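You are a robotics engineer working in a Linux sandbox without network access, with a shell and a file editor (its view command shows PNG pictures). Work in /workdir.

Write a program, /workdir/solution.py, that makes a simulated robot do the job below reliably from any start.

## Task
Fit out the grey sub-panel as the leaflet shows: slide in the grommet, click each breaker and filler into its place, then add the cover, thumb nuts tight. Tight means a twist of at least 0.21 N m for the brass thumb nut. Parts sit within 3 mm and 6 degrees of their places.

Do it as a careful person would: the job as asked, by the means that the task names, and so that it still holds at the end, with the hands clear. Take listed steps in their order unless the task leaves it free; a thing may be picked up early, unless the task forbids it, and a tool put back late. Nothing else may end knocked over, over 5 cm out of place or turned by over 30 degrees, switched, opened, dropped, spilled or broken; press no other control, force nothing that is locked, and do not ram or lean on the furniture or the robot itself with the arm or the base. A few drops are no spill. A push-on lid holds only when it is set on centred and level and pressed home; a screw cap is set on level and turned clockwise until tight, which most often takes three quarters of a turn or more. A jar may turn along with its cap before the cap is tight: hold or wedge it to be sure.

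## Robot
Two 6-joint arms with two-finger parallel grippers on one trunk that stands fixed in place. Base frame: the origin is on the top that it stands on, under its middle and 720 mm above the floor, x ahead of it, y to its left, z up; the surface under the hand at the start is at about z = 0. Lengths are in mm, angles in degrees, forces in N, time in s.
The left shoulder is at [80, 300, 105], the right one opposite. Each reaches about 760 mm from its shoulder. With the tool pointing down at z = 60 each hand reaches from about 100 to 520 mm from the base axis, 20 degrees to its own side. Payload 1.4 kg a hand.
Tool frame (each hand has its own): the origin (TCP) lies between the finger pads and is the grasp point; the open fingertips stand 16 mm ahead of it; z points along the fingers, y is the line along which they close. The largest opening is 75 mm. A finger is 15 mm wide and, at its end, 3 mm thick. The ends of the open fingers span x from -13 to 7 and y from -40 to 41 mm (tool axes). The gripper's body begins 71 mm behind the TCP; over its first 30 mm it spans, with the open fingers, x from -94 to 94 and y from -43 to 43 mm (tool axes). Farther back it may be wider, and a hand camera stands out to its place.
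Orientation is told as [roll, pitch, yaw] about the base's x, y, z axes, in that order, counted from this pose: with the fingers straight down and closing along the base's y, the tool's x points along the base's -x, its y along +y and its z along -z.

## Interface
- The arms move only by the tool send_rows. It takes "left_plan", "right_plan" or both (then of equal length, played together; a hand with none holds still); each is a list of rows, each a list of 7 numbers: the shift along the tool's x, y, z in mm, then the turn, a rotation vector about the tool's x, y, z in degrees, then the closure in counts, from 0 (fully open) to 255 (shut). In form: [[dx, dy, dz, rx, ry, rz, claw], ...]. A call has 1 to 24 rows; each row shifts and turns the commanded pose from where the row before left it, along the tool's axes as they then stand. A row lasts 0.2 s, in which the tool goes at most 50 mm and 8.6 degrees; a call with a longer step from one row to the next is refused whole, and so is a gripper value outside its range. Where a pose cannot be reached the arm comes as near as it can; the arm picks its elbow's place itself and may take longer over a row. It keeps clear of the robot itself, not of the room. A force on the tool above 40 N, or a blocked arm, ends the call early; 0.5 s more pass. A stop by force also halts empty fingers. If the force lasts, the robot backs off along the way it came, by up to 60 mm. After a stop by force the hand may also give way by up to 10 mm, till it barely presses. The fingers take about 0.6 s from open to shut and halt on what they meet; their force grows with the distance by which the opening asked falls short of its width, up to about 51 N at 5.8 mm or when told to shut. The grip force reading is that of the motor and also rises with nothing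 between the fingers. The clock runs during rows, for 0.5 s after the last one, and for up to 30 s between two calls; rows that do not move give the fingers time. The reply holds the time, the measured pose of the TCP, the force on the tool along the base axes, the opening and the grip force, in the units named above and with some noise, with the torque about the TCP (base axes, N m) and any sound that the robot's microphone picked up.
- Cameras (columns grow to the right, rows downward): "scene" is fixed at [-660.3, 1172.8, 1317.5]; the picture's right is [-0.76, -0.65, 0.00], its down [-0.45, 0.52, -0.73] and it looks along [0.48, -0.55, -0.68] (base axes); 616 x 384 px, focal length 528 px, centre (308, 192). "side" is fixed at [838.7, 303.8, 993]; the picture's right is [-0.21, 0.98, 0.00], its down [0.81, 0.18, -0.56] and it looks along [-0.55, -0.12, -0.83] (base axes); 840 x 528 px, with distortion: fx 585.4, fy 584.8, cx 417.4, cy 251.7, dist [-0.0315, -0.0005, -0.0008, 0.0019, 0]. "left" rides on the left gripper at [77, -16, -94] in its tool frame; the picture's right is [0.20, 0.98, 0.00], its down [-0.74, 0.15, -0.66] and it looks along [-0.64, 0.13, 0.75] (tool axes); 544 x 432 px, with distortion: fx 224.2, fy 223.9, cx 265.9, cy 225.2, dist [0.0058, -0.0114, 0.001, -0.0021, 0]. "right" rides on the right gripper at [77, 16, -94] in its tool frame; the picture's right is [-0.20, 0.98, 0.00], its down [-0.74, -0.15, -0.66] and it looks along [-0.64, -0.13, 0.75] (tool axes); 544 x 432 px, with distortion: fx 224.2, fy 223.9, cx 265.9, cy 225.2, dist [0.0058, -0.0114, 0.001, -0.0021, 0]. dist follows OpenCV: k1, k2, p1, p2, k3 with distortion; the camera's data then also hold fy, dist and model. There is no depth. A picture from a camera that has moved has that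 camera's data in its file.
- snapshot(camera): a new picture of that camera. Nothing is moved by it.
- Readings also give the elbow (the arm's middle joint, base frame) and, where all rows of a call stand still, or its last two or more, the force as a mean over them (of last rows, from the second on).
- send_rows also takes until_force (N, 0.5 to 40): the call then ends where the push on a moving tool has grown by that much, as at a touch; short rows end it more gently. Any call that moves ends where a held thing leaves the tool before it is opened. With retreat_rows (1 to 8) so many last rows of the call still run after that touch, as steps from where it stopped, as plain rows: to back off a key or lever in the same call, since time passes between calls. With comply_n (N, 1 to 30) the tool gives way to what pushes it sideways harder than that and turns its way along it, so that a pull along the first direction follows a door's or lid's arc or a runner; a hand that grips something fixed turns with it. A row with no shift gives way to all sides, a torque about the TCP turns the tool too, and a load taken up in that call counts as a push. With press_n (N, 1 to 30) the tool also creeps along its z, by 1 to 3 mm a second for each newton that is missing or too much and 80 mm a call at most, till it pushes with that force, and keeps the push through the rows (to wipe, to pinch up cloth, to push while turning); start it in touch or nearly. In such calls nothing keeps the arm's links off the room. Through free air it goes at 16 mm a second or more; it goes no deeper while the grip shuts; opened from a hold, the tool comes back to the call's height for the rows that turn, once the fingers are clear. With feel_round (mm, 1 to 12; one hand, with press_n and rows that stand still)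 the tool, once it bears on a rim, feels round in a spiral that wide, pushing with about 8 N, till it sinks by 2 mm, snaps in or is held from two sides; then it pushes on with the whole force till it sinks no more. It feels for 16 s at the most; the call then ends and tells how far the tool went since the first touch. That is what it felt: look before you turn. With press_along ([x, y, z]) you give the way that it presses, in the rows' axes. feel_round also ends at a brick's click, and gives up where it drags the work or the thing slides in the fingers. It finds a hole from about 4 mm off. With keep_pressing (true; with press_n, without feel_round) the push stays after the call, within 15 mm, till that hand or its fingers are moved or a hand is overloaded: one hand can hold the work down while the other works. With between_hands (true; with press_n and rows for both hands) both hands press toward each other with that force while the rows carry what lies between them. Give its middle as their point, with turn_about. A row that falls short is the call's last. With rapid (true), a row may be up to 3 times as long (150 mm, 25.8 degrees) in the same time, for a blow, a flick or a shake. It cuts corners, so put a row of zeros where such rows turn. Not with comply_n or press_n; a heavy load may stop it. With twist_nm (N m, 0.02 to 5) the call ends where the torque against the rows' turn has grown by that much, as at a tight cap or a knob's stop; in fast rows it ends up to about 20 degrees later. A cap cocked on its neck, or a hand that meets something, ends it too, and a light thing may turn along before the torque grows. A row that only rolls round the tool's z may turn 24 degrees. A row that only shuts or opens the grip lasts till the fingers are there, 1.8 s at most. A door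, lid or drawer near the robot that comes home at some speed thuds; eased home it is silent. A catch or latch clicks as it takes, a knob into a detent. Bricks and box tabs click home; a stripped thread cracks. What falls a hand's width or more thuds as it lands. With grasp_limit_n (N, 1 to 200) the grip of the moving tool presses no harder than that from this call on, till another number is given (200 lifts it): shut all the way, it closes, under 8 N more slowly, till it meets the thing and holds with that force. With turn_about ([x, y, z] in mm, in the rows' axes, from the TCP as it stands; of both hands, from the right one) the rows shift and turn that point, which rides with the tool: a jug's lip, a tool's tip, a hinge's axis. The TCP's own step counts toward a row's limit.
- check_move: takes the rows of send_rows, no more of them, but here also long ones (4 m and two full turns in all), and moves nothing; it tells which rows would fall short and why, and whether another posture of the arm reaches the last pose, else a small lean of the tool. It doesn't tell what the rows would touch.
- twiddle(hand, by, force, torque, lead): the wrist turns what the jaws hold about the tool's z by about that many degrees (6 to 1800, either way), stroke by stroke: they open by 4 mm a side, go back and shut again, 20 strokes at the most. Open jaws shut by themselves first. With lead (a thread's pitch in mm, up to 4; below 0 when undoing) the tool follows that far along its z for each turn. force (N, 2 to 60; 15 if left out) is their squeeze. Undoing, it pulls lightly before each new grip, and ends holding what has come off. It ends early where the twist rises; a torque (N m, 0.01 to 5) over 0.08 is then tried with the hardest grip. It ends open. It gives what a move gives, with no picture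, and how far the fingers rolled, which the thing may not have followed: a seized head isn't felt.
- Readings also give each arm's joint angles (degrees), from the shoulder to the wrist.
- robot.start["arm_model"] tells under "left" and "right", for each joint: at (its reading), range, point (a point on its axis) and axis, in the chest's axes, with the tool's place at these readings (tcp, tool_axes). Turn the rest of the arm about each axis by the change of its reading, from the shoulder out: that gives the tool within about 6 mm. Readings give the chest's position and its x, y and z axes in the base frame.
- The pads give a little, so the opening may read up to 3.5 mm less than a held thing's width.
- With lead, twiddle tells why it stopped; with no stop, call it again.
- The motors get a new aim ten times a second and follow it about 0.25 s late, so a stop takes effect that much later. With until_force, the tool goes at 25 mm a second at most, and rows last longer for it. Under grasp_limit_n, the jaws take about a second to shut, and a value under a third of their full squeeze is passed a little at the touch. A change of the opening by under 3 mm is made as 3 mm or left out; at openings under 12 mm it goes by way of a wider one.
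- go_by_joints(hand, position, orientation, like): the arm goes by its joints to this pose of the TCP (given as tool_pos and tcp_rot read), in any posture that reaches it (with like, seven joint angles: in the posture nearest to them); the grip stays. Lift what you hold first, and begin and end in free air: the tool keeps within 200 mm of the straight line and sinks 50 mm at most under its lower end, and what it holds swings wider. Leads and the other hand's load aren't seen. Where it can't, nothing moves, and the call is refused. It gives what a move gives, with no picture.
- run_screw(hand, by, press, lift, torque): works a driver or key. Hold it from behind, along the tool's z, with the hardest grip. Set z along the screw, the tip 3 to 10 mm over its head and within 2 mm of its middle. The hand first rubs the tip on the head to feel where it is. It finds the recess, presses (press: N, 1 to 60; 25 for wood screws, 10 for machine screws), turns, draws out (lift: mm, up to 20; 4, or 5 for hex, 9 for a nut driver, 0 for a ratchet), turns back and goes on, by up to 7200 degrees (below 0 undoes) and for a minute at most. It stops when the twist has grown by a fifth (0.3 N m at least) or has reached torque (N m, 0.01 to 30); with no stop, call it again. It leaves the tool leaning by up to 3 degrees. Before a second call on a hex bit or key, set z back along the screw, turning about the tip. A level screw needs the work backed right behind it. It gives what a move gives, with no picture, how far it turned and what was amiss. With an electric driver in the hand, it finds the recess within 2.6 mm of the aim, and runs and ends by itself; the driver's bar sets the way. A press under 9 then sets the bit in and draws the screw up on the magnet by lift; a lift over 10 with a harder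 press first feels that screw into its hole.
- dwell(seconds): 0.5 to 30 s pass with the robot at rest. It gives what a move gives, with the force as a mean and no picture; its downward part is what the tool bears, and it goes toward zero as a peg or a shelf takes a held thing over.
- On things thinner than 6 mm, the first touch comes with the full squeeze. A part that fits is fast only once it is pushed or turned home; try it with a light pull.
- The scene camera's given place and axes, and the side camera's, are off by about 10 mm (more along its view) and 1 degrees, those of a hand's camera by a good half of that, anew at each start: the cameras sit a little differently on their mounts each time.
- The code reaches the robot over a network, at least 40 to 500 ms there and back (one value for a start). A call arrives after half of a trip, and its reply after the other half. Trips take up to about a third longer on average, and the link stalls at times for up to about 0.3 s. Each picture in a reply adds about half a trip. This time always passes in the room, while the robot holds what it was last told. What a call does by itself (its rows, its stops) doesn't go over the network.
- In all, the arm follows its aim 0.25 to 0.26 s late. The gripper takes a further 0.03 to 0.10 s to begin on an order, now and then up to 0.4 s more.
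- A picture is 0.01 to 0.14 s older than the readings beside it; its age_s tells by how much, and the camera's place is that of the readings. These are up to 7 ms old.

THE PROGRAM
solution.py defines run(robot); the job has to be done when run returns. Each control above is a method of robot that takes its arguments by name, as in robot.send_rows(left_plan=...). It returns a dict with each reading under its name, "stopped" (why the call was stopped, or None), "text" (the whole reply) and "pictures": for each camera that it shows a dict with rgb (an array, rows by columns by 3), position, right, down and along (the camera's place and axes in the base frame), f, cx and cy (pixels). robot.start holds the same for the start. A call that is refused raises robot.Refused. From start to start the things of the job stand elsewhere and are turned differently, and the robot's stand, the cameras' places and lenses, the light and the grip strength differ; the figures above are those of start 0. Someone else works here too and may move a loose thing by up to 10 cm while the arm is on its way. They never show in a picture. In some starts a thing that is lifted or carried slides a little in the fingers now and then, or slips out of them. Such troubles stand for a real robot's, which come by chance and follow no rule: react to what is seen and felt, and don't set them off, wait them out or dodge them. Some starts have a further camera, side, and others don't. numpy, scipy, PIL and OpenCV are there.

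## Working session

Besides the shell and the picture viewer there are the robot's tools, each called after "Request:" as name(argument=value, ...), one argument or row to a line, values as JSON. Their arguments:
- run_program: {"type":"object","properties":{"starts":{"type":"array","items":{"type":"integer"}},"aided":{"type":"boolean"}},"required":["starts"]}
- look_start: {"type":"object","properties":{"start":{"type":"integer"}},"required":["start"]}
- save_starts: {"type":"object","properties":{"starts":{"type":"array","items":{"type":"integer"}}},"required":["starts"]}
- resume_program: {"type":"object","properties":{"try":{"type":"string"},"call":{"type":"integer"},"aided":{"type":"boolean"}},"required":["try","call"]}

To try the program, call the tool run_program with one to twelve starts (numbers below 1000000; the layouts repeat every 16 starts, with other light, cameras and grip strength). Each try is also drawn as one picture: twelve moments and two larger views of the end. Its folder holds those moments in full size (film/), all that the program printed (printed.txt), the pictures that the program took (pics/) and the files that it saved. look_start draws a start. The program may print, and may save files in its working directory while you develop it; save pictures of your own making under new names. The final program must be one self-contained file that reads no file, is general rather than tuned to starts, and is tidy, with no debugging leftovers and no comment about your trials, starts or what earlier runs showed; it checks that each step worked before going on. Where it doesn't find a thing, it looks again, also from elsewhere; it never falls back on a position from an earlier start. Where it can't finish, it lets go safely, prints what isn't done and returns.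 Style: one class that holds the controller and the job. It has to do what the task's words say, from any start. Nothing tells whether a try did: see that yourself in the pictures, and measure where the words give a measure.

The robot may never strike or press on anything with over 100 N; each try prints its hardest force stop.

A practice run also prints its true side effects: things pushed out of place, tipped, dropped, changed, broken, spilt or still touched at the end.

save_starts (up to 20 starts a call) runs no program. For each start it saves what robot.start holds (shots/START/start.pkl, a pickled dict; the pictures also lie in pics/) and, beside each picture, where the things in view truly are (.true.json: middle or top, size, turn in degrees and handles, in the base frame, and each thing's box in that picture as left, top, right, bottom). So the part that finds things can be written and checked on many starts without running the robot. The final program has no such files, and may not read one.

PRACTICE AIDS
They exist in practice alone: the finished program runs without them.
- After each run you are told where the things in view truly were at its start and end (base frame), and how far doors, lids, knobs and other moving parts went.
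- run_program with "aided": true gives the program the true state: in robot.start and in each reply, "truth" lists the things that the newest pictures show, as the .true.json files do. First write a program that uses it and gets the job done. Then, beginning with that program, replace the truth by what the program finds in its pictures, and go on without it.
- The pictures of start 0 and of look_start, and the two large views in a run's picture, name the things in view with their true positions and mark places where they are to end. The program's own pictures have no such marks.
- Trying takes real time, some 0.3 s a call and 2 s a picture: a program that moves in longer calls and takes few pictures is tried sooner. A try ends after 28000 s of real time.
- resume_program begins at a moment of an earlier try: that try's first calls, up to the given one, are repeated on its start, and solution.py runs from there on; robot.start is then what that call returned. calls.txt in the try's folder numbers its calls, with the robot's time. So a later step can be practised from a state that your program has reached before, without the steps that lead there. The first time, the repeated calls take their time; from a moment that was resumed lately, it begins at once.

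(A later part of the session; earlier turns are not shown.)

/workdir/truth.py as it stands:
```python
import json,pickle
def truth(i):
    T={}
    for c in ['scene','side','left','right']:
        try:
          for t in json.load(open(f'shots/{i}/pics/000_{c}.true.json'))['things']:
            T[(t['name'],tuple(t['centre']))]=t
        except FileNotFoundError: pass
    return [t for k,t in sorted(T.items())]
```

```bash
cd /workdir; cat src/c_sight.py src/d_filter.py src/e_look.py
```

```text
# Pictures are read as brightness, red against blue and green against both.
OPPONENTS = np.array([[1 / 3, 1 / 3, 1 / 3], [0.7, 0, -0.7], [-0.4, 0.8, -0.4]], np.float32)
TINTS = np.array(list(MATERIALS.values())) @ OPPONENTS.T


def project(lens, points):
    """The pixels at which points, told in the camera's frame, show."""
    depth = np.maximum(points[..., Z], 1.0)
    x, y = np.clip(points[..., X] / depth, -4, 4), np.clip(points[..., Y] / depth, -4, 4)
    k1, k2, p1, p2, _ = lens["dist"]
    r2 = np.minimum(x * x + y * y, 3)
    gain = 1 + r2 * (k1 + r2 * k2)
    return np.stack([lens["f"] * (x * gain + 2 * p1 * x * y + p2 * (r2 + 2 * x * x)) + lens["cx"],
                     lens["fy"] * (y * gain + p1 * (r2 + 2 * y * y) + 2 * p2 * x * y) + lens["cy"]], -1)


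def pixels_of(view, points):
    return project(view.lens, carry(inverse(view.camera), points))


def rays_of(view, pixels):
    """The directions, in the base frame, in which the pixels look."""
    lens = view.lens
    rays = np.c_[(pixels - (lens["cx"], lens["cy"])) / lens["f"], np.ones(len(pixels))]
    rays[:, :2] += (pixels - project(lens, rays)) / lens["f"]
    return rays @ view.camera[:3, :3].T


def on_level(view, pixels, height):
    """Where the pixels' rays meet a level plane."""
    eye, rays = view.camera[:3, 3], rays_of(view, pixels)
    return eye + rays * (height - eye[Z]) / np.minimum(rays[:, Z:], -1e-3)


def sample(image, pixels):
    """The image's values at the pixels; zero outside it."""
    spots = pixels.reshape(-1, 2).astype(np.float32)
    padded = np.resize(spots, (len(spots) // 256 + 1, 256, 2)) if len(spots) else np.zeros((1, 1, 2), np.float32)
    values = cv2.remap(image, padded, None, cv2.INTER_LINEAR).reshape(-1, *image.shape[2:])
    return values[:len(spots)].reshape(pixels.shape[:-1] + image.shape[2:])


def finger_outline(side, width):
    """For each finger, the corners of its outline as the hand's camera sees it, in the tool's frame."""
    return [((np.array(corners) + (0, sign * width / 2, 0)) * (1, -side, 1))[::-side]
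            for sign, corners in FINGER_OUTLINES.items()]


def hand_mask(lens, side, width, mount):
    """One where the hand does not hide the room from its camera."""
    clear = np.zeros(lens["rgb"].shape[:2], np.uint8)
    clear[4:-4, 4:-4] = 1
    rail = np.transpose(grid((4, -90), (-62, 62), (-67, -85)))
    for corners in finger_outline(side, width) + [rail]:
        hull = cv2.convexHull(project(lens, carry(inverse(mount), corners)).round().astype(np.int32))
        cv2.fillConvexPoly(clear, hull, 0)
        cv2.polylines(clear, [hull], True, 0, 7)
    return clear.astype(np.float32)


def seen_edges(view, thing, pose, others):
    """The thing's edges that should show: rows of point, direction and the colour step across them."""
    eye = view.camera[:3, 3]
    edges = thing.shape.edges
    edges = edges[sample(view.clear, pixels_of(view, carry(pose, edges[:, :3]))) > 0.99]
    boxes = gather([Record(shape=thing.shape, pose=pose)] + others)
    rays = carry(pose, edges[:, :3]) - eye
    shows = (cast(eye, rays, boxes)[0] > 0.996) & (rays @ view.camera[:3, Z] > 20)
    edges, rays = edges[shows], rays[shows]
    across = np.cross(rays, edges[:, 3:] @ pose[:3, :3].T)
    step, usable = 0, norm(across) > 0.25 * norm(rays)
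    across *= (norm(rays) / norm(across) / view.lens["f"])[:, None]
    for sign in (-1, 1):
        _, material, level = cast(eye, rays + sign * across, boxes)
        step = step + sign * (TINTS[material, 0] * level[:, None] + TINTS[material, 1] * (1 - level[:, None]))
        usable &= material != NUMBER["other"]
    usable &= norm(step) > 0.07
    return np.c_[edges[usable], step[usable] / norm(step[usable])[:, None]]


def edge_pixels(view, edges, pose):
    """Where the edges show, and the picture's directions across them."""
    points = carry(pose, edges[:, :3])
    pixels = pixels_of(view, points)
    along = pixels_of(view, points + edges[:, 3:6] @ pose[:3, :3].T) - pixels
    return points, pixels, along[:, ::-1] * (-1, 1) / (norm(along)[:, None] + 1e-9)


def find_steps(view, pixels, normals, steps, reach):
    """How far off, across each edge, the picture has its colour step, and how strong that is."""
    offsets = np.arange(-reach - 1.5, reach + 1.6, 0.5)
    spots = pixels[:, None] + offsets[:, None] * normals[:, None]
    along = 1.2 * normals[:, None, ::-1] * (1, -1)
    profile = np.einsum("ntc,nc->nt", sum(sample(view.colour, spots + k * along) for k in (-1, 0, 1)), steps) / 3
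    rise = (profile[:, 4:] + profile[:, 3:-1] - profile[:, 1:-3] - profile[:, :-4]) / 2
    before, here, after, offsets = rise[:, :-2], rise[:, 1:-1], rise[:, 2:], offsets[3:-3]
    merit = np.minimum(here, 0.12 + 0.2 * here) * np.exp(-0.5 * (offsets / (0.8 * reach)) ** 2)
    merit = np.where((here >= before) & (here > after), merit, -1)
    best = np.arange(len(pixels)), merit.argmax(1)
    fine = 0.25 * (before - after)[best] / np.minimum((before - 2 * here + after)[best], -1e-6)
    return np.where(merit[best] > 0, [offsets[best[1]] + fine, here[best]], 0)


def align(view, edges, pose, expected, spread, reaches):
    """Move the pose till its edges lie on the picture's, given an expected pose and its covariance."""
    stiffness = np.linalg.inv(spread)
    for reach in reaches:
        points, pixels, normals = edge_pixels(view, edges, pose)
        offsets, strength = find_steps(view, pixels, normals, edges[:, 6:], reach)
        local = carry(inverse(view.camera), points)
        pull = np.c_[normals, -(normals * local[:, :2]).sum(1) / local[:, Z]] * view.lens["f"] / local[:, Z:]
        pull = pull @ view.camera[:3, :3].T
        slopes = np.c_[pull, np.radians(np.cross(points - pose[:3, 3], pull))]
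        away, twist = twist_between(expected, pose), np.zeros(6)
        for tolerance in np.array([2, 2, 1, 1, 1]) * max(0.45, reach / 4):
            misfit = offsets - slopes @ twist
            weights = np.clip(strength / 0.08, 0, 1) ** 2 / (1 + (misfit / tolerance) ** 2) ** 2
            information = slopes.T @ (slopes * weights[:, None])
            evidence = slopes.T @ (weights * offsets)
            twist = np.linalg.solve(information + stiffness, evidence - stiffness @ away)
        pose = nudge(pose, twist)
    agrees = (np.abs(misfit) < 0.8) & (strength > 0.025)
    return Record(pose=pose, information=information, evidence=evidence - information @ twist, edges=edges,
                  agrees=agrees, share=agrees.sum() / max(len(edges), 1))


def rough_align(view, edges, pose, spread, blurs, random):
    """Seek the pose at which the edges best meet the blurred picture's, by rounds of random trials."""
    edges = edges[::len(edges) // 300 + 1]
    normals = edge_pixels(view, edges, pose)[2]
    wanted = (normals[:, :, None] * edges[:, None, 6:]).reshape(-1, 6)
    centre = np.zeros(6)
    for blur in blurs:
        smooth = cv2.GaussianBlur(view.colour, (0, 0), blur) * blur * 2.5
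        slopes = np.dstack(np.gradient(smooth, axis=(1, 0))) * view.clear[..., None]
        twists = random.multivariate_normal(centre, spread, 500)
        pixels = pixels_of(view, carry(nudge(pose, twists), edges[:, :3]))
        met = np.concatenate([sample(slopes[..., i:i + 3].copy(), pixels) for i in (0, 3)], -1)
        best = twists[np.argsort(-np.clip((met * wanted).sum(-1), -0.05, 0.12).sum(1))[:25]]
        centre, spread = best[:5].mean(0), np.cov(best.T) + 0.05 * spread
    return nudge(pose, centre)


# The robot's own mast and the feet of its arms.
FIXTURES = Record(kind="fixtures", pose=np.eye(4), shape=shape(
    [("other", about(50), about(50), (0, 90)), ("other", (-160, 30), about(30), (90, 900))]
    + [("other", (24, 103), about(102, side * SHOULDER_Y), (0, 8)) for side in (-1, 1)]
    + [("other", about(48, 60), about(48, side * SHOULDER_Y), (8, 150)) for side in (-1, 1)]))


class PanelFitter:
    """The controller and the job."""

    def __init__(self, robot):
        self.robot = robot
        self.random = np.random.default_rng(0)
        self.things = []
        self.panel = None
        self.covariance = np.diag(np.r_[TRUNK_ERRORS, ARM_ERRORS, ARM_ERRORS] ** 2)
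        self.trunk_errors = np.zeros(3)
        self.arms = [Record(name=name, side=side, states=3 + np.arange(len(ARM_ERRORS)) + i * len(ARM_ERRORS),
                            errors=np.zeros(len(ARM_ERRORS)), joints=None, claw=0, load=None, spheres=arm_spheres(side),
                            lens=robot.start["pictures"][name], grey=np.zeros(3), finger_looks=0, panel_looks=0)
                     for i, (name, side) in enumerate((("right", -1), ("left", 1)))]
        self.read(robot.start)
        for arm in self.arms:
            arm.given_mount = inverse(chain(arm.side, arm.joints)[6]) @ camera_pose(arm.lens)

    # What is known of the arms and the things: one Kalman filter.

    def read(self, reply):
        """Take in a reply's readings. Joints that have moved have new play."""
        for arm in self.arms:
            roll, pitch, yaw = reply[arm.name + "_tcp_rot"]
            tool = shift(*reply[arm.name + "_tool_pos"]) @ turn(Z, yaw) @ turn(Y, pitch) @ turn(X, roll) @ DOWN
            joints = solve_joints(arm.side, tool)
            if arm.joints is not None:
                kept, play = np.exp(-norm(joints - arm.joints) / 25 - np.abs(joints - arm.joints) / 10), arm.states[PLAY]
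                arm.errors[PLAY] *= kept
                self.covariance[play] *= kept[:, None]
                self.covariance[:, play] *= kept
                self.covariance[play, play] += ARM_ERRORS[PLAY] ** 2 * (1 - kept**2)
            arm.joints, arm.width = joints, reply[arm.name + "_grip_width"]
            if arm.load:
                arm.load.pose = self.tool(arm) @ arm.load.grip

    def trunk(self):
        height, roll, pitch = self.trunk_errors
        return shift(z=height) @ turn(X, roll) @ turn(Y, pitch)

    def links(self, arm, joints=None):
        """Where the arm's links and its tool truly are at these readings, by default the present ones."""
        joints = arm.joints if joints is None else joints
        bias = (error_terms(arm.side, joints) * arm.errors[JOINT_ERRORS].reshape(4, 6)).sum(-2)
        links = self.trunk() @ chain(arm.side, joints + bias)
        links[..., 6, :, :] = links[..., 6, :, :] @ shift(*arm.errors[HAND_ERROR])
        return links

    def joints_for(self, arm, tool):
        """The readings at which the tool truly has these poses."""
        true = solve_joints(arm.side, inverse(self.trunk()) @ tool @ shift(*-arm.errors[HAND_ERROR]))
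        return true - (error_terms(arm.side, true - arm.errors[:6]) * arm.errors[JOINT_ERRORS].reshape(4, 6)).sum(-2)

    def tool(self, arm):
        return self.links(arm)[6]

    @staticmethod
    def mount(arm):
        return nudge(arm.given_mount, arm.errors[MOUNT_ERROR])

    def add(self, arm, kind, pose, doubt):
        """Enter a thing that rests where the arm has seen or left it; its x, y and yaw join the filter."""
        count = len(self.covariance)
        thing = Record(number=count, kind=kind, shape=SHAPES[kind], pose=pose, states=np.arange(count, count + 3),
                       sightings=0, fitted=False, failures=[])
        self.covariance = np.pad(self.covariance, (0, 3))
        self.covariance[count:, count:] = np.diag(np.square(doubt))
        ties = np.eye(count + 3)
        ties[count:, :count] = -self.sensitivity(arm, thing, pose)[[0, 1, 5], :count]
        self.covariance = ties @ self.covariance @ ties.T
        self.things.append(thing)
        return thing

    def sensitivity(self, arm, thing, pose):
        """How the thing's pose, as the arm's camera sees it, changes with each state."""
        links, slopes = self.links(arm), np.zeros((6, len(self.covariance)))
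        axes = np.r_[links[range(6), :3, JOINT_AXES], links[6, :3, :3].T, np.eye(3)[:2]]
        pivots = np.r_[links[:6, :3, 3], np.tile((links[6] @ self.mount(arm))[:3, 3], (3, 1)), np.zeros((2, 3))]
        turns = -np.c_[np.radians(np.cross(axes, pose[:3, 3] - pivots)), axes].T
        shifts = np.r_[-links[6, :3, :3], np.zeros((3, 3))]
        slopes[:, arm.states[MOUNT_ERROR]] = np.c_[shifts, turns[:, 6:9]]
        if thing:
            slopes[:, arm.states[JOINT_ERRORS]] = np.tile(turns[:, :6], 4) * error_terms(arm.side, arm.joints).ravel()
            slopes[:, arm.states[HAND_ERROR]] = shifts
            slopes[Z, 0], slopes[:, 1:3] = -1, turns[:, 9:]
            slopes[[0, 1, 5], thing.states] = 1
        return slopes

    def absorb(self, view, thing, fit, floor):
        """Correct the filter by the fit of a thing, or with none of the fingers; floor is a fit's own error."""
        arm, before = view.arm, view.camera
        softening = np.linalg.inv(np.eye(6) + fit.information @ np.diag(np.repeat(floor, 3) ** 2))
        information, evidence = softening @ fit.information, softening @ fit.evidence
        change = np.zeros(len(self.covariance))
        for _ in range(3):
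            moved = view.camera @ inverse(before)
            axes, seen = np.kron(np.eye(2), moved[:3, :3]), moved @ fit.pose
            slopes = axes.T @ self.sensitivity(arm, thing, seen)
            miss = axes.T @ twist_between(thing.pose if thing else self.tool(arm), seen) + slopes @ change
            reach = self.covariance @ slopes.T
            gain = reach @ np.linalg.inv(np.eye(6) + information @ slopes @ reach)
            step = gain @ (information @ miss + evidence) - change
            change += step
            self.trunk_errors += step[:3]
            for other in self.arms:
                other.errors += step[other.states]
            for other in self.things:
                x, y, yaw = step[other.states]
                other.pose = nudge(other.pose, (x, y, 0, 0, 0, yaw))
            view.camera = self.tool(arm) @ self.mount(arm)
        if arm.load:
            arm.load.pose = self.tool(arm) @ arm.load.grip
        self.covariance -= gain @ information @ reach.T
        self.covariance = (self.covariance + self.covariance.T) / 2

    # Looking.

    def view_of(self, arm, picture):
        """A hand camera's picture, white-balanced on the grey fingers, which also tell how it is mounted."""
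        rgb = picture["rgb"].astype(np.float32) / 255
        mask = hand_mask(picture, arm.side, arm.width, self.mount(arm))
        arm.grey += np.median(rgb[cv2.erode(1 - mask, np.ones((31, 31))) > 0], 0) + 0.01
        rgb *= arm.grey.mean() / arm.grey
        view = Record(arm=arm, lens=picture, rgb=rgb, colour=rgb @ OPPONENTS.T, clear=np.ones_like(mask),
                      camera=self.tool(arm) @ self.mount(arm))
        if arm.finger_looks < 4 and arm.width > OPEN_WIDTH - 1:
            self.fit_fingers(view)
        view.clear = hand_mask(picture, arm.side, arm.width, self.mount(arm))
        return view

    def fit_fingers(self, view):
        arm, rows = view.arm, []
        for corners in finger_outline(arm.side, arm.width):
            for start, end in zip(corners, corners[1:]):
                count = max(2, int(norm(end - start) / 2.5))
                rows += [(*(start + (end - start) * (i + 0.5) / count), *(start - end) / norm(end - start), 0.6, 0.8, 0)
                         for i in range(count)]
        edges, tool = np.array(rows), self.tool(arm)
        slopes = self.sensitivity(arm, None, tool)
        spread = slopes @ self.covariance @ slopes.T
        start = tool if arm.finger_looks else rough_align(view, edges, tool, 2 * spread, (5, 3, 2), self.random)
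        fit = align(view, edges, start, tool, spread, (4, 3, 2, 2))
        if fit.share > 0.55:
            self.absorb(view, None, fit, (0.3, 0.1))
            arm.finger_looks += 1
        return fit

    def body(self, arm):
        """An arm's links and hand as boxes, for the other arm to avoid and for pictures to leave out."""
        links = self.links(arm)
        boxes = [("other", about(42), about(42), (0, 300), links[1]), ("other", (0, 290), about(42), (10, 105), links[2]),
                 ("other", about(48), about(48), (-120, 0), links[3]),
                 ("other", (-94, 107), about(60), (-166, -70), links[6]), ("other", (-65, 7), about(60), (-70, 16), links[6])]
        return Record(kind="arm", shape=shape(boxes), pose=np.eye(4))

    def scenery(self, view, thing=None):
        """Whatever else may show in a picture."""
        others = [other for other in self.things + [view.arm.load] if other and other is not thing]
        return others + [FIXTURES] + [self.body(arm) for arm in self.arms if arm is not view.arm]

    def fit(self, view, thing, start, expected, spread, reach=7):
        """Fit a thing's edges to a picture."""
        eye = view.camera[:3, 3]
        line = carry(start, thing.shape.middle[None])[0] - eye
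        others = []
        for other in self.scenery(view, thing):
            offset = carry(other.pose, other.shape.middle[None])[0] - eye
            aside = norm(np.cross(offset, line)) / norm(line)
            if aside < other.shape.radius + 1.5 * thing.shape.radius * max(1, norm(offset) / norm(line)):
                others.append(other)
        fit = Record(pose=start)
        for reaches in ((reach, 0.6 * reach + 1, 3), (3, 2, 2)):
            edges = seen_edges(view, thing, fit.pose, others)
            if len(edges) < 12:
                return None
            fit = align(view, edges, fit.pose, expected, spread, reaches)
        away = twist_between(expected, fit.pose)
        fit.surprise = away @ np.linalg.solve(spread, away)
        return fit

    def spread_of(self, view, thing):
        slopes = self.sensitivity(view.arm, thing, thing.pose)
        return slopes @ self.covariance @ slopes.T + np.diag(np.repeat((0.5, 0.2), 3) ** 2)

    def track(self, view, thing):
        """Measure a known thing anew. True: it is there. False: it should show but doesn't. None: can't tell."""
        middle = carry(thing.pose, thing.shape.middle[None])
        distance = norm(middle[0] - view.camera[:3, 3])
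        outline = pixels_of(view, carry(thing.pose, thing.shape.corners))
        showing = sample(view.clear, outline).mean()
        if showing < (0.5 if thing.shape.radius < 100 else 0.2) or distance > 330 + thing.shape.radius:
            return None
        spread = self.spread_of(view, thing)
        doubt = np.sqrt(np.trace(spread[:3, :3])) + np.radians(np.sqrt(np.trace(spread[3:, 3:]))) * thing.shape.radius / 2
        doubt *= view.lens["f"] / distance
        for rough in (False, True) if doubt < 5 else (True, True):
            start = thing.pose
            if rough:
                edges = seen_edges(view, thing, start, [])
                if len(edges) < 20:
                    return None
                start = rough_align(view, edges, start, 4 * spread, (5, 3.5, 2.5, 2), self.random)
            fit = self.fit(view, thing, start, thing.pose, spread)
            if not fit or len(fit.edges) < 0.45 * thing.shape.radius + 15:
                return None
            if fit.share > 0.5 and fit.surprise < 30:
                self.absorb(view, thing, fit, (0.15, 0.04) if thing is self.panel else (0.8, 1.0))
                thing.sightings += 1
                return True
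        return False

    def bar_guesses(self, view):
        """Poses of the panel, from patches that could be its copper bus bar."""
        redness = np.minimum(view.colour[..., 1], view.colour[..., 1] - 2 * view.colour[..., 2])
        warm = (redness > 0.045) & (view.colour[..., 0] > 0.3) & (view.clear > 0)
        _, labels, stats, _ = cv2.connectedComponentsWithStats(cv2.erode(warm.astype(np.uint8), np.ones((3, 3))))
        for label in np.flatnonzero((stats[:, 4] > 120) & (stats[:, 4] < 9000)):
            spots = on_level(view, np.argwhere(labels == label)[:, ::-1], 16)[:, :2]
            centre, sides, angle = cv2.minAreaRect(spots.astype(np.float32))
            if 8 < min(sides) < 26 and 60 < max(sides) < 210:
                yaw = (angle + 90 * (sides[0] > sides[1]) + 90) % 180 - 90
                for slide in {0, *np.round(np.array([-1, 1]) * max(0, 78 - max(sides) / 2) / 15) * 15}:
                    yield shift(*centre) @ turn(Z, yaw) @ shift(y=slide)

    def seek_panel(self, view):
        """Find the panel without trusting the arm's readings."""
        for guess in self.bar_guesses(view):
            panel = self.panel or self.add(view.arm, "panel", guess, (60, 60, 20))
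            ray = (guess[:3, 3] - view.camera[:3, 3]) / norm(guess[:3, 3] - view.camera[:3, 3])
            loose = np.diag(np.square([3.0, 3, 3, 4, 4, 3]))
            loose[:3, :3] += 20**2 * np.outer(ray, ray) + 10**2 * np.outer(guess[:3, Y], guess[:3, Y])
            edges = seen_edges(view, panel, guess, [])
            if len(edges) > 300:
                start = rough_align(view, edges, guess, loose, (7, 5, 3.5, 2.5, 2), self.random)
                fit = self.fit(view, panel, start, panel.pose, self.spread_of(view, panel))
                if fit and fit.share > 0.53 and fit.agrees.sum() > 230 and fit.surprise < 30:
                    self.absorb(view, panel, fit, (0.15, 0.04))
                    self.panel = panel
                    return True
            if not self.panel:
                self.things.remove(panel)
        return False
```

```bash
cd /workdir; cat src/f_move.py src/g_plan.py src/h_survey.py
```

```text
    # Moving.

    def obstacles(self, arm, skip=()):
        """All that the arm has to avoid. Walls and leaflet are taken at their worst until they are placed."""
        wall = WALL_BESIDE_PANEL + (self.panel.pose[Y, 3] if self.panel else -280)
        boxes = [("other", (720, 900), about(2000), (0, 900)), ("other", (-200, 900), (wall, wall + 200), (0, 900))]
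        if not any(thing.kind == "leaflet" for thing in self.things):
            boxes.append(("other", (0, 90), about(2000), (0, 320), shift(500) @ turn(Y, 29)))
        others = [thing for thing in self.things if not any(thing is skipped for skipped in skip)]
        others += [self.body(other) for other in self.arms if other is not arm and not any(other is s for s in skip)]
        return others + [FIXTURES] + [Record(shape=shape([box]), pose=np.eye(4)) for box in boxes]

    def clearance(self, arm, joints, width, obstacles, load=None):
        """How far the arm keeps from everything at each of these readings; load is points in the tool's frame."""
        links, spheres = self.links(arm, joints), arm.spheres
        points = np.concatenate([carry(links[:, link], spheres[spheres[:, 0] == link, 1:4]) for link in (1, 2, 3, 6)], 1)
        points += (spheres[:, 5] * np.reshape(width, (-1, 1)) / 2)[..., None] * links[:, 6, None, :3, Y]
        beside_upper_arm = carry(inverse(links[:, 1]), points[:, spheres[:, 0] == 6])
        beside_upper_arm[..., Z] -= np.clip(beside_upper_arm[..., Z], 0, 264)
        own = (norm(beside_upper_arm) - 50 - spheres[spheres[:, 0] == 6, 4]).min(1)
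        radii = spheres[:, 4]
        if load is not None:
            points = np.concatenate([points, carry(links[:, 6], load)], 1)
            radii = np.pad(radii, (0, load.shape[-2]))
        return np.minimum(own, np.minimum(points[..., Z] - radii, room_around(points, radii, obstacles)).min(1))

    def slack(self, arm, joints):
        """How many degrees the nearest joint is from its limit, as read or truly; -1 out of reach."""
        margins = np.minimum(joints - JOINT_LOW + np.minimum(arm.errors[:6], 0), JOINT_HIGH - joints - np.maximum(arm.errors[:6], 0))
        return np.nan_to_num(margins.min(-1), nan=-1)

    def eased(self, arm, tools):
        """Readings for these tool poses, leant outward as little as brings them within reach, and that lean."""
        outward = tools[..., :2, 3] - (60, arm.side * SHOULDER_Y)
        bearing = shift(*np.moveaxis(tools[..., :3, 3], -1, 0)) @ turn(Z, np.degrees(np.arctan2(outward[..., Y], outward[..., X])))
        joints, leans = np.full(tools.shape[:-2] + (6,), np.nan), np.zeros(tools.shape[:-2])
        for lean in (24, 16, 10, 6, 3, 0):
            trial = self.joints_for(arm, bearing @ turn(Y, -lean) @ inverse(bearing) @ tools)
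            good = self.slack(arm, trial) > 0.5
            joints[good], leans[good] = trial[good], lean
        return joints, leans

    def send(self, arm, rows, **options):
        """Send rows of shift and turn, with the arm's present claw; the last reply."""
        for first in range(0, len(rows), 24):
            plan = [[*map(float, row), arm.claw] for row in rows[first:first + 24]]
            reply = self.robot.send_rows(**{arm.name + "_plan": plan}, **options)
            self.read(reply)
            if reply["stopped"]:
                break
        return reply

    def follow(self, arm, way, pace, **options):
        """Go through these readings, from the present ones, at a share of the top speed."""
        tools = [chain(arm.side, arm.joints)[6:]]
        for start, end in zip([arm.joints] + way, way):
            coarse = chain(arm.side, np.linspace(start, end, 9))[:, 6]
            steps = twist_between(coarse[:-1], coarse[1:])
            count = int(8 * max(norm(steps[:, :3]).max() / 46, norm(steps[:, 3:]).max() / 8) / pace) + 1
            tools.append(chain(arm.side, np.linspace(start, end, count + 1)[1:])[:, 6])
        tools = np.concatenate(tools)
        rows = twist_between(np.eye(4), inverse(tools[:-1]) @ tools[1:])
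        return self.send(arm, np.r_[rows, np.zeros((1, 6))], **options)

    def route(self, arm, goal, width):
        """Readings by way of which the arm gets clear to the goal."""
        obstacles, span = self.obstacles(arm), goal - arm.joints
        load = carry(arm.load.grip, arm.load.shape.hull) if arm.load else None
        ends = self.clearance(arm, np.array([arm.joints, goal]), width, obstacles, load)
        for scale in (0, 4, 8, 12, 16, 22, 30, 30, 40, 40, 50, 50):
            detours = self.random.normal(size=(12 if scale else 1, 2, 6)) * 0.4 + self.random.normal(size=(12 if scale else 1, 1, 6))
            detours = scale * (detours * (0.4, 0.7, 0.7, 0.6, 0.5, 0.5) - (0, 0.7, 0.4, 0, 0, 0))
            vias = np.clip(arm.joints + np.outer((0.1, 0.9), span) + detours, JOINT_LOW + 5, JOINT_HIGH - 5) if scale else [[]]
            for via in vias:
                way = [arm.joints, *via, goal]
                path = np.concatenate([np.linspace(a, b, int(np.abs(b - a).max() / 2.5) + 3) for a, b in zip(way, way[1:])])
                gone = np.r_[0, np.cumsum(norm(np.diff(chain(arm.side, path)[:, 6, :3, 3], axis=0)))]
                wanted = np.minimum(ends[0] - 1.5 + 0.15 * gone, ends[1] - 1.5 + 0.15 * (gone[-1] - gone)).clip(None, self.berth(arm))
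                if all((self.clearance(arm, path[part], width, obstacles, load) > wanted[part]).all()
                       for part in (slice(2, None, 5), slice(None))):
                    return way[1:]
        raise RuntimeError(f"no clear way for the {arm.name} arm")

    @staticmethod
    def berth(arm):
        """The distance to keep from things on the way."""
        return 16 if arm.panel_looks > 3 else 35

    def travel(self, arm, goal, width=None):
        """Go through free air to these readings; empty fingers go to the width on the way."""
        if width is not None:
            arm.claw = claw_for(width)
        for pace in (0.9, 0.5, 0.3):
            reply = self.follow(arm, self.route(arm, goal, max(arm.width, width or 0)), pace)
            self.check_load(arm)
            if not reply["stopped"]:
                return
        raise RuntimeError(f"the {arm.name} arm is held up: {reply['stopped']}")

    def glide(self, arm, tool, pace=0.3, **options):
        """Go straight to a true pose of the tool, leaning only where it is out of reach."""
        start = self.tool(arm)
        twist = twist_between(start, tool)
        shares = np.linspace(0, 1, int(norm(twist[:3]) / 20) + 2)[1:]
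        way = self.eased(arm, nudge(start, np.outer(shares, twist)))[0]
        if np.isnan(way).any():
            raise RuntimeError(f"the {arm.name} arm cannot reach")
        return self.follow(arm, list(way), pace, **options)

    def settle(self, arm, tool, tolerance, tries=4):
        """Correct what the soft joints leave of a short move."""
        for _ in range(tries):
            miss = twist_between(self.tool(arm), tool)
            if norm(miss[:3]) + 0.5 * norm(miss[3:]) < tolerance:
                return
            if self.glide(arm, tool)["stopped"]:
                raise RuntimeError(f"the {arm.name} hand has met something")

    def rest(self, arm, count=2, **options):
        """Rows that stand still."""
        return self.send(arm, np.zeros((count, 6)), **options)

    def set_fingers(self, arm, width, **options):
        arm.claw = claw_for(width)
        return self.rest(arm, 3, **options)

    def park(self, arm):
        """Fold the arm away to its own side."""
        postures = np.array([(arm.side * swing, -20, 18, -12, 0, 0) for swing in (95, 75, 55, 35, 15, 0, -20)], float)
        room = self.clearance(arm, postures, OPEN_WIDTH, self.obstacles(arm))
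        posture = postures[room.clip(None, 36).argmax()]
        if np.abs(posture - arm.joints).max() > 4:
            self.travel(arm, posture, OPEN_WIDTH)

    def engage(self, arm):
        """Make room for the arm that is to work."""
        for other in self.arms:
            if other is not arm:
                self.park(other)

    # Planning which hand takes a thing how, and where it is set down on the way.

    def station_costs(self, arm, thing, pose, holds, lift, level):
        """The cost of taking or leaving the thing at a pose by each of the grasps; inf where that can't be done.

        The thing comes or goes by a lift, of which the first part is level."""
        grips = np.array([hold.tool for hold in holds])
        tools, openings = pose @ grips, np.array([hold.opening for hold in holds])
        obstacles = self.obstacles(arm, skip=[thing] + self.arms)
        exact = self.joints_for(arm, np.stack([tools, shift(z=level) @ tools]))
        eased, leans = self.eased(arm, np.stack([tools @ shift(z=-BACK_OFF), shift(z=lift) @ tools]))
        slack = self.slack(arm, exact).min(0)
        good = (slack > 1) & np.isfinite(eased).all((0, 2)) & (leans[0] <= 16)
        costs = np.full(len(holds), np.inf)
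        if good.any():
            touch, backed, lifted, openings = exact[0, good], eased[0, good], eased[1, good], openings[good]
            widths = np.array([hold.width for hold in holds])[good]
            empty = self.clearance(arm, np.r_[touch, (touch + backed) / 2, backed], np.tile(openings, 3), obstacles)
            shut = self.clearance(arm, np.r_[touch, lifted], np.tile(widths, 2), obstacles)
            room = np.r_[empty, shut].reshape(5, -1).min(0)
            tips = carry(tools[good], np.array([(-7, 0, 16), (6, 0, 16)]))[..., Z].min(1)
            crowding = np.where(room > tips - 1.5, 0.3, 1) * 8 / room.clip(0.1)
            load = carry(self.links(arm, lifted)[:, 6] @ inverse(grips[good]), thing.shape.hull)
            before = room_around(carry(pose, thing.shape.hull), 0, obstacles).min()
            free = room_around(load, 0, obstacles).min(1) > (2 if level else min(2, before - 2))
            costs[good] = np.where((room > 1.5) & free, crowding + 3 / slack[good] + leans[:, good].sum(0) / 15, np.inf)
        return costs

    def spots(self, thing, count):
        """Random poses in which the thing could rest on the open table."""
        tumbles = [np.eye(4)] + [turn(X, 90)] * (thing.kind in POLES)
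        rests = np.array([resting(thing.kind, tumble) for tumble in tumbles])[self.random.integers(len(tumbles), size=4 * count)]
        x, y, yaw = self.random.uniform((110, -450, 0), (480, 500, 360), (4 * count, 3)).T
        poses = shift(x, y + self.panel.pose[Y, 3]) @ turn(Z, yaw) @ rests
        obstacles = self.obstacles(None, skip=[thing] + self.arms)
        outline = carry(poses, thing.shape.footprint)
        outline[..., Z] = 2
        return poses[room_around(outline, 0, obstacles).min(1) > 24][:count]

    def plan(self, thing, goals, lift, level):
        """The first move of the cheapest chain that brings the thing to one of the goals, and the chain's cost."""
        holds = GRASPS[thing.kind]
        poses = np.r_[thing.pose[None], goals, self.spots(thing, 700)]
        places = np.array([carry(pose, thing.shape.middle[None])[0] for pose in poses])
        is_goal = (np.arange(len(poses)) > 0) & (np.arange(len(poses)) <= len(goals))
        grips = np.array([hold.tool for hold in holds])
        costs = np.full((len(poses), len(self.arms), len(holds)), np.inf)
        possible = (poses[:, None, Z, :3] * grips[:, :3, Z]).sum(-1) < -0.65
        possible[is_goal] &= [hold.fits for hold in holds]
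        for a, arm in enumerate(self.arms):
            p, h = np.nonzero(possible & (norm(places[:, :2] - (60, arm.side * SHOULDER_Y)) < 670)[:, None])
            slack = self.slack(arm, self.joints_for(arm, poses[p] @ grips[h]))
            costs[p, a, h] = np.where(slack > 1, 1 + 3 / slack.clip(1), np.inf)
        extra = np.zeros_like(costs) + [hold.cost for hold in holds]
        extra[is_goal] += [hold.tilt / 5 for hold in holds]
        extra[1:] += (norm(places[1:] - places[0]) + norm(places[1:] - places[1]))[:, None, None] / 400
        for a, h in thing.failures:
            extra[0, a, h] += 4
        checked = np.zeros(len(poses), bool)
        for _ in range(120):
            total, steps = cheapest_chain((costs + extra).reshape(len(poses), -1), is_goal)
            if not np.isfinite(total):
                break
            unchecked = [p for p in [0] + [p for _, p in steps] if not checked[p]]
            if not unchecked:
                (a, h), p = divmod(steps[0][0], len(holds)), steps[0][1]
                return Record(thing=thing, arm=self.arms[a], hold=holds[h], choice=(a, h), pose=poses[p], last=is_goal[p], cost=total)
            p = unchecked[0]
            checked[p] = True
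            for a, arm in enumerate(self.arms):
                open_ = np.flatnonzero(np.isfinite(costs[p, a]))
                if len(open_):
                    heights = (lift, level) if is_goal[p] else (LIFT, 0)
                    costs[p, a, open_] = self.station_costs(arm, thing, poses[p], [holds[h] for h in open_], *heights)
        return None

    # Finding the things.

    def look(self, arm):
        """Take a picture and bring all that shows in it up to date; the view tells what was found again."""
        view = self.view_of(arm, self.robot.snapshot(camera=arm.name)["pictures"][arm.name])
        view.panel_found = arm.panel_looks >= 2 and self.track(view, self.panel)
        if not view.panel_found and view.panel_found is not None and not arm.load:
            view.panel_found = self.seek_panel(view)
        arm.panel_looks += bool(view.panel_found)
        view.found = []
        if arm.panel_looks >= 3:
            for thing in sorted(self.things, key=lambda thing: norm(thing.pose[:3, 3] - view.camera[:3, 3])):
                if thing is not self.panel and self.track(view, thing):
                    view.found.append(thing.number)
        return view

    def lookouts(self, arm):
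        """Clear postures from which the camera looks at the table."""
        postures = self.random.uniform((-120, -25, -62, -32, -40, -104), (120, 60, 40, -11, 40, 104), (9000, 6))
        height = self.links(arm, postures)[:, 6, Z, 3]
        postures = postures[(height > 125) & (height < 230)]
        return postures[self.clearance(arm, postures, OPEN_WIDTH, self.obstacles(arm)) > self.berth(arm) + 3]

    def in_sight(self, arm, joints, points, farthest, steepest):
        """Which of the points the camera has in view at each of the readings, near enough and from high enough."""
        cameras = self.links(arm, joints)[:, 6] @ self.mount(arm)
        local = carry(inverse(cameras), points)
        clear = cv2.erode(hand_mask(arm.lens, arm.side, OPEN_WIDTH, self.mount(arm)), np.ones((25, 25)))
        shows = (sample(clear, project(arm.lens, local)) > 0.5) & (local[..., Z] > 50)
        return shows & (norm(local) < farthest) & (cameras[:, None, Z, 3] - points[:, Z] > steepest * norm(local))

    def visit(self, arm, posture):
        """Look from a posture, if there is a way to it."""
        try:
            self.travel(arm, posture, OPEN_WIDTH)
        except RuntimeError:
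            return None
        return self.look(arm)

    def find_panel(self):
        """Search the strip ahead of the robot with both cameras."""
        for arm in self.arms:
            self.look(arm)
        x, y = grid(np.arange(200, 401, 50.0), np.arange(-500, 501, 50.0))
        cells, wanted = np.c_[x, y, 0 * x + 15], np.ones(len(x))
        for arm in [arm for arm in self.arms for _ in range(3)] * 4:
            if self.panel:
                return
            postures = self.lookouts(arm)
            postures = postures[np.abs(postures[:, 0] + 25 * arm.side) < 45]
            seen = self.in_sight(arm, postures, cells, 430, 0.55)
            best = (seen @ wanted / (1 + np.abs(postures - arm.joints).max(1) / 100)).argmax()
            wanted[seen[best]] *= 0.3
            self.visit(arm, postures[best])
        if not self.panel:
            raise RuntimeError("the panel is not found")

    def calibrate(self, arm):
        """Learn an arm's errors by looking at the panel from very different postures."""
        self.engage(arm)
        x, y = grid(np.linspace(-100, 100, 5), np.linspace(-120, 120, 5))
        visited = [arm.joints]
        while arm.panel_looks < 7 and len(visited) < 16:
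            postures = self.lookouts(arm)
            share = self.in_sight(arm, postures, carry(self.panel.pose, np.c_[x, y, 0 * x + 20]), 470, 0.5).mean(1)
            postures = postures[share >= (0.7 if arm.panel_looks > 2 else 0.85) * share.max()]
            visited.append(postures[norm((postures[:, None] - visited) * (2, 2, 2, 3, 2, 0.7)).min(1).argmax()])
            self.visit(arm, visited[-1])
        if arm.panel_looks < 3:
            raise RuntimeError(f"the {arm.name} camera does not find the panel")
```

```bash
cd /workdir; cat src/i_handle.py src/j_job.py; cat x1.py; cat dev.py dat.py; ls runs shots
```

```text
    # Taking and leaving things.

    def check_load(self, arm):
        """Raise if what the hand held is gone."""
        if arm.load and arm.width < arm.load.width - 7:
            kind, arm.load = arm.load.kind, None
            raise RuntimeError(f"the {kind} has slipped out of the fingers")

    def measure_load(self, view):
        """Measure how the held thing lies in the fingers. It is trusted to lie as it did unless it has clearly slid."""
        arm, thing = view.arm, view.arm.load
        tool = self.tool(arm)
        lever = np.eye(6)
        lever[:3, 3:] = np.radians(np.cross(np.eye(3), thing.grip[:3, 3])).T
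        lever = np.kron(np.eye(2), tool[:3, :3]) @ lever
        firm, loose = (lever @ np.diag(np.square((slide, 0.4, slide, 0.4, swing, 0.4))) @ lever.T
                       for slide, swing in ((0.15, 0.1), (5, 8)))
        fit, edges = self.fit(view, thing, thing.pose, thing.pose, firm, 3), seen_edges(view, thing, thing.pose, [])
        if not fit:
            return False
        for start in (thing.pose, rough_align(view, edges, thing.pose, loose, (5, 3.5, 2.5, 2), self.random)):
            slid = self.fit(view, thing, start, thing.pose, loose)
            if slid and slid.share > fit.share + 0.12:
                fit = slid
        if fit.share > 0.45:
            thing.pose, thing.grip = fit.pose, inverse(tool) @ fit.pose
        return fit.share > 0.45

    def take(self, move):
        """Grip a thing, after a last look at it, and lift it."""
        arm, thing, hold = move.arm, move.thing, move.hold
        self.engage(arm)
        self.travel(arm, self.eased(arm, thing.pose @ hold.tool @ shift(z=-BACK_OFF))[0], hold.opening)
        if thing.number not in self.look(arm).found:
            raise RuntimeError(f"the {thing.kind} is not where it was")
        self.glide(arm, thing.pose @ hold.tool @ shift(z=-BACK_OFF + 8))
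        if self.glide(arm, thing.pose @ hold.tool @ shift(z=-3), until_force=25)["stopped"]:
            raise RuntimeError(f"the fingers have met something at the {thing.kind}")
        self.look(arm)
        self.settle(arm, thing.pose @ hold.tool, 1.2, 3)
        self.set_fingers(arm, 0)
        if not -5 < arm.width - hold.width < 2.5:
            raise RuntimeError(f"the fingers do not hold the {thing.kind} as they should")
        thing.width, thing.grip = arm.width, centred(inverse(self.tool(arm)) @ thing.pose, inverse(hold.tool))
        self.things.remove(thing)
        arm.load = thing
        self.glide(arm, shift(z=LIFT) @ self.tool(arm))
        self.check_load(arm)

    def tool_for(self, arm, pose):
        """The tool's pose that brings its load to this one."""
        return pose @ inverse(arm.load.grip)

    def bring(self, arm, pose, lift):
        """Carry the load to a place above a pose, and look how it lies in the fingers there."""
        self.travel(arm, self.eased(arm, shift(z=lift) @ self.tool_for(arm, pose))[0])
        self.measure_load(self.look(arm))

    def press(self, arm, force, count=3, slide=(0, 0, 0), **options):
        """Push straight down for some rows, sliding meanwhile by a step in the base frame."""
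        axes = self.tool(arm)[:3, :3]
        rows = np.tile(np.r_[slide @ axes / count, 0, 0, 0], (count, 1))
        return self.send(arm, rows, press_n=force, press_along=[*map(float, -axes[Z])], **options)

    def let_go(self, arm, opening):
        """Open the fingers and draw them back."""
        self.set_fingers(arm, opening)
        arm.load = None
        self.glide(arm, self.tool(arm) @ shift(z=-BACK_OFF))

    def set_down(self, move):
        """Leave the load on the table, and find it there again."""
        arm, kind = move.arm, move.thing.kind
        self.bring(arm, move.pose, LIFT)
        self.glide(arm, shift(z=7) @ self.tool_for(arm, move.pose))
        self.settle(arm, shift(z=3) @ self.tool_for(arm, move.pose), 2, 2)
        self.press(arm, 3)
        x, y, _, _, _, yaw = twist_between(move.pose, arm.load.pose)
        thing = self.add(arm, kind, nudge(move.pose, (x, y, 0, 0, 0, yaw)), (3, 3, 3))
        self.let_go(arm, move.hold.opening)
        self.look(arm)
        return thing

    # The job.

    def goal(self, place, thing=None):
        """The pose of a place; a held thing gets the nearer of the turns in which it fits."""
        poses = self.panel.pose @ place.pose @ turn(Z, np.arange(0, 360, 180.0))
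        if thing is None:
            return poses
        if thing.kind == "nut":
            return nudge(poses[0], (0, 0, 0, 0, 0, twist_between(poses[0], thing.pose)[5]))
        return max(poses, key=lambda pose: pose[:3, X] @ thing.pose[:3, X])

    def offset(self, arm, place):
        """How far the load is from its place."""
        return twist_between(self.goal(place, arm.load), arm.load.pose)

    def wiggle(self, arm, place):
        """Rub the load to and fro over its place, lightly, till it drops in."""
        start, sent = self.tool(arm), np.zeros(3)
        for x, y in ((0, 3), (0, -3), (3, 0), (-3, 0), (2, 5), (2, -5), (-2, -5), (-2, 5)):
            if self.offset(arm, place)[Z] < place.entered:
                break
            step = self.panel.pose[:3, :3] @ (x, y, 0) - sent
            sent += step
            self.press(arm, 4, int(norm(step) / 1.2) + 1, slide=step)
        if sent.any():
            self.press(arm, 4, 3, slide=(self.tool(arm)[:3, 3] - start[:3, 3] - sent) * (1, 1, 0))

    def enter(self, arm, place, goal):
        """Bring the load over its place, let it down till it is in, and push it home."""
        aside = shift(*self.panel.pose[:3, Y] * place.aside)
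        self.bring(arm, aside @ goal, place.lift)
        for _ in range(4):
            self.glide(arm, aside @ shift(z=place.level + 3) @ self.tool_for(arm, self.goal(place, arm.load)))
            self.measure_load(self.look(arm))
            self.settle(arm, shift(z=place.level) @ self.tool_for(arm, self.goal(place, arm.load)), 1.0, 6)
            self.press(arm, 4, 3 + int(place.level / 3.5))
            self.wiggle(arm, place)
            self.check_load(arm)
            if place.kind in POLES:
                for force in (12, 30, 30):
                    if "snap" in self.press(arm, force, 6)["text"]:
                        return
                self.press(arm, 2, 5)
            elif self.offset(arm, place)[Z] < place.entered:
                return
        raise RuntimeError(f"the {place.kind} does not go in")

    def fit_part(self, place):
        for _ in range(5):
            moves = [self.plan(thing, self.goal(place), place.lift, place.level)
                     for thing in self.things if thing.kind == place.kind and not thing.fitted]
            move = min(filter(None, moves), key=lambda move: move.cost)
            arm = move.arm
            self.take(move)
            if move.last:
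                break
            self.set_down(move)
        self.enter(arm, place, move.pose)
        self.finish(arm, place, move)

    def finish(self, arm, place, move):
        if place.kind == "nut":
            for _ in range(2):
                reply = self.robot.twiddle(hand=arm.name, by=1800, force=15, torque=0.3, lead=1.0)
                self.read(reply)
        elif place.kind not in POLES:
            self.press(arm, 10, 5)
        self.press(arm, 2, 4)
        thing = self.add(arm, place.kind, self.goal(place, arm.load), (1.5, 1.5, 1.5))
        thing.fitted = True
        self.let_go(arm, move.hold.width + 10)
        self.look(arm)
def run(robot):
    J=begin(robot,STATE,CALL)
    try:
        if not STATE:
            J.find_panel()
            for arm in J.arms: J.calibrate(arm)
            J.seed();log(J.panel.pose[:2,3],J.trunk_errors,J.arms[0].errors[:6],J.arms[1].errors[:6]);J.done=0
        y=J.panel.pose[1,3]
        for J.place in (PLACES[11:] if 100<y<200 or y>300 else PLACES[1:4]):
            J.checkpoint('part %d'%J.done)
            for k in range(3):
                try: J.fit_part(J.place);break
                except RuntimeError as e:
                    log('ERR',e)
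                    if any(a.load for a in J.arms): raise
            J.done+=1
    except Exception: log(traceback.format_exc());print('failed',J.done)
import glob,pickle,time,sys
from dat import *
exec(''.join(open(f).read() for f in sorted(glob.glob('src/[a-y]_*.py'))))
np.set_printoptions(precision=2,suppress=True,linewidth=200)
def fake(D):
    st=dict(D[0]['read']);st['pictures']={'left':D[0],'right':D[1]};return Record(start=st)
def drawfit(view,fits,s=1.0,text='',rows=350):
    im=cv2.resize((255*np.clip(view.rgb[:,:,::-1],0,1)**.8).astype(np.uint8),None,fx=s,fy=s,interpolation=cv2.INTER_CUBIC)
    for u,ok in fits:
        for p,w in zip(u,ok): cv2.circle(im,tuple((((p+.5)*s-.5)*16).astype(int).tolist()),12,(0,255,0) if w else (0,0,255),-1,cv2.LINE_AA,4)
    im=im[:int(rows*s)].copy();cv2.putText(im,text,(2,im.shape[0]-6),0,.6,(0,255,255),2);return im
def dots(view,fit): return edge_pixels(view,fit.edges,fit.pose)[1],fit.agrees
from truth import truth
KIND={'blue':'blue','yellow':'yellow','red':'red','green':'green','white':'white','black':'grommet','grey':'cover','brass':'nut','leaflet':'leaflet'}
def true_things(s):
    out=[]
    for t in truth(s%16):
        k=KIND.get(t['name'].split()[0])
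        if not k: continue
        x,y,z=t['centre'];a=t['yaw']
        if k in POLES and t['tilt']>45: T=shift(x,y,POLES[k]*PITCH/2-.4)@turn(Z,a+180*(k=='white'))@turn(Y,90)@turn(Z,90)@shift(z=-SHAPES[k].middle[2])
        elif k=='leaflet': T=shift(x,y)@turn(Z,a+90)@shift(-96.5)
        else: T=shift(x,y)@turn(Z,a+90*(k in('cover','grommet')))
        out.append((k,T))
    return out
def calibrate(s,verbose=False):
    D=data(s)[0];J=PanelFitter(fake(D));out=[];ab=J.absorb
    def absorb(view,thing,fit,floor):
        if thing and thing.kind=='panel':
            w=twist_between(thing.pose,fit.pose);out.append('%s%.1f/%.1f'%(view.arm.name[0],norm(w[:3]),norm(w[3:])))
        ab(view,thing,fit,floor)
    J.absorb=absorb
    for i,d in enumerate(D):
        J.read(d['read']);arm=J.arms[d['hand']=='left'];v=J.view_of(arm,d)
        ok=arm.panel_looks>=2 and J.track(v,J.panel) or J.seek_panel(v)
        arm.panel_looks+=ok
    J.absorb=ab
    if verbose: print(s,' '.join(out));print('  ',J.panel.pose[:2,3],J.arms[0].errors[:6],J.arms[1].errors[:6],np.sqrt(np.diag(J.covariance))[:6])
    return J,D
import pickle,glob,cv2,numpy as np
from mos import mosaic
def data(s): return pickle.load(open(sorted(glob.glob(f'runs/00[56]_start{s}/data.pkl'))[-1],'rb'))
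S=[0,1,2,5,6,9,10,11,12]
if __name__=='__main__':
    ims=[]
    for s in S:
        D=data(s)[0]
        for i in (4,11): 
            im=D[i]['rgb'][:340,:,::-1].copy();cv2.putText(im,f'{s}:{i}',(2,330),0,.8,(0,255,255),2);ims.append(im)
    mosaic(ims,4,'v/a.png',.8)
runs:
002_start1
003_start4
004_start4
005_start10
005_start5
006_start0
006_start1
006_start11
006_start12
006_start15
006_start2
006_start6
006_start9
007_start0
007_start10
008_start0
009_start0
009_start10
010_start0
010_start10
010_start12
010_start5

shots:
0
1
10
11
12
13
14
15
2
3
4
5
6
7
8
9
```

```bash
cd /workdir; grep -n "ERR\|CK\|Error" runs/010_start12/log.txt | cut -c1-220 | head -40; tail -12 runs/010_start12/log.txt | cut -c1-200; cat runs/010_start12/printed.txt | head -20; ls runs/010_start12
```

```text
88:CK 86 part 0 cpu 10
89:CK 86 take green111 right tilt 160 w 61 at [ 492.3 -510.9   25.    90.     0.    31. ] -> [ 495.5 -570.4   25.    90.     0.   -71.4] last False cost 30 cpu 11
115:CK 103 take green150 right tilt 60 w 58 at [ 497.7 -569.5   25.    90.     0.   -71.1] -> [83.4 95.9 25.  90.   0.  74.3] last False cost 31 cpu 13
143:CK 121 take green153 left tilt 48 w 58 at [84.  98.1 25.  90.   0.  73.8] -> [132.4  22.3   0.    0.    0.  -16.8] last False cost 19 cpu 15
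170:CK 139 take green156 right tilt 8 w 58 at [133.7  18.5   0.    0.    0.  -17.8] -> [ 336.3 -115.9   14.     0.     0.    -1.3] last True cost 9 cpu 17
174:ERR the green is not where it was
175:CK 142 take green156 right tilt 8 w 58 at [133.7  18.4   0.    0.    0.  -17.8] -> [ 336.3 -115.9   14.     0.     0.    -1.3] last True cost 9 cpu 18
178:ERR the green is not where it was
179:CK 144 take green156 right tilt 8 w 58 at [133.7  18.5   0.    0.    0.  -17.8] -> [ 336.3 -115.9   14.     0.     0.    -1.3] last True cost 9 cpu 19
182:ERR the green is not where it was
183:CK 146 part 1 cpu 19
184:CK 146 take yellow114 right tilt 90 w 58 at [ 142.9 -481.4   12.3   90.     0.    66.9] -> [ 216.7 -457.7   12.3   90.    -0.   -60.2] last False cost 26 cpu 21
187:ERR the yellow is not where it was
188:CK 148 take yellow114 right tilt 90 w 58 at [ 142.3 -481.5   12.3   90.     0.    66.8] -> [ 219.7 -469.7   12.3   90.     0.   -63.4] last False cost 27 cpu 24
191:ERR the yellow is not where it was
192:CK 150 take yellow114 right tilt 90 w 58 at [ 142.5 -481.7   12.3   90.     0.    66.8] -> [ 202.5 -440.4   12.3   90.     0.   -22.2] last False cost 27 cpu 25
208:ERR the yellow has slipped out of the fingers
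209:CK 160 part 2 cpu 26
210:CK 160 take blue117 right tilt 45 w 58 at [ 328.2 -485.3   12.3   90.     0.   -95.3] -> [ 336.7 -406.6    0.     0.     0.   148.8] last False cost 18 cpu 28
241:CK 179 take blue159 right tilt 0 w 58 at [ 338.8 -406.7    0.     0.     0.   148.5] -> [ 335.7 -179.5   14.     0.     0.    -1.4] last True cost 8 cpu 31
244:ERR the blue is not where it was
245:CK 181 take blue159 right tilt 0 w 58 at [ 338.8 -406.7    0.     0.     0.   148.5] -> [ 335.7 -179.5   14.     0.     0.    -1.4] last True cost 8 cpu 32
248:ERR the blue is not where it was
249:CK 183 take blue159 right tilt 0 w 58 at [ 338.8 -406.7    0.     0.     0.   148.5] -> [ 335.7 -179.5   14.     0.     0.    -1.4] last True cost 8 cpu 34
252:ERR the blue is not where it was
CK 179 take blue159 right tilt 0 w 58 at [ 338.8 -406.7    0.     0.     0.   148.5] -> [ 335.7 -179.5   14.     0.     0.    -1.4] last True cost 8 cpu 31
  #180 send r 10  t352 F[-3.2, -0.1, -0.6] M[0.04, -0.03, 0.06] w74.8 
  #181 look r pNone red138:0.49/1.6! blu159:0.13/11.8! whi123:0.82/0.5 whi129:0.69/1.2
ERR the blue is not where it was
CK 181 take blue159 right tilt 0 w 58 at [ 338.8 -406.7    0.     0.     0.   148.5] -> [ 335.7 -179.5   14.     0.     0.    -1.4] last True cost 8 cpu 32
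  #182 send r 2  t355 F[0.9, -0.4, -0.3] M[-0.01, 0.01, 0.0] w74.8 
  #183 look r pNone red138:0.49/1.4! blu159:0.08/9.5! whi123:0.85/0.3 whi129:0.64/1.0
ERR the blue is not where it was
CK 183 take blue159 right tilt 0 w 58 at [ 338.8 -406.7    0.     0.     0.   148.5] -> [ 335.7 -179.5   14.     0.     0.    -1.4] last True cost 8 cpu 34
  #184 send r 2  t358 F[1.4, 0.4, -0.6] M[-0.02, -0.05, -0.01] w74.8 
  #185 look r pNone red138:0.55/1.5 blu159:0.09/10.1! whi123:0.84/0.6 whi129:0.73/0.9
ERR the blue is not where it was
calls.txt
ck
film
film.png
lk
log.txt
ov
pics
printed.txt
solution.py
```

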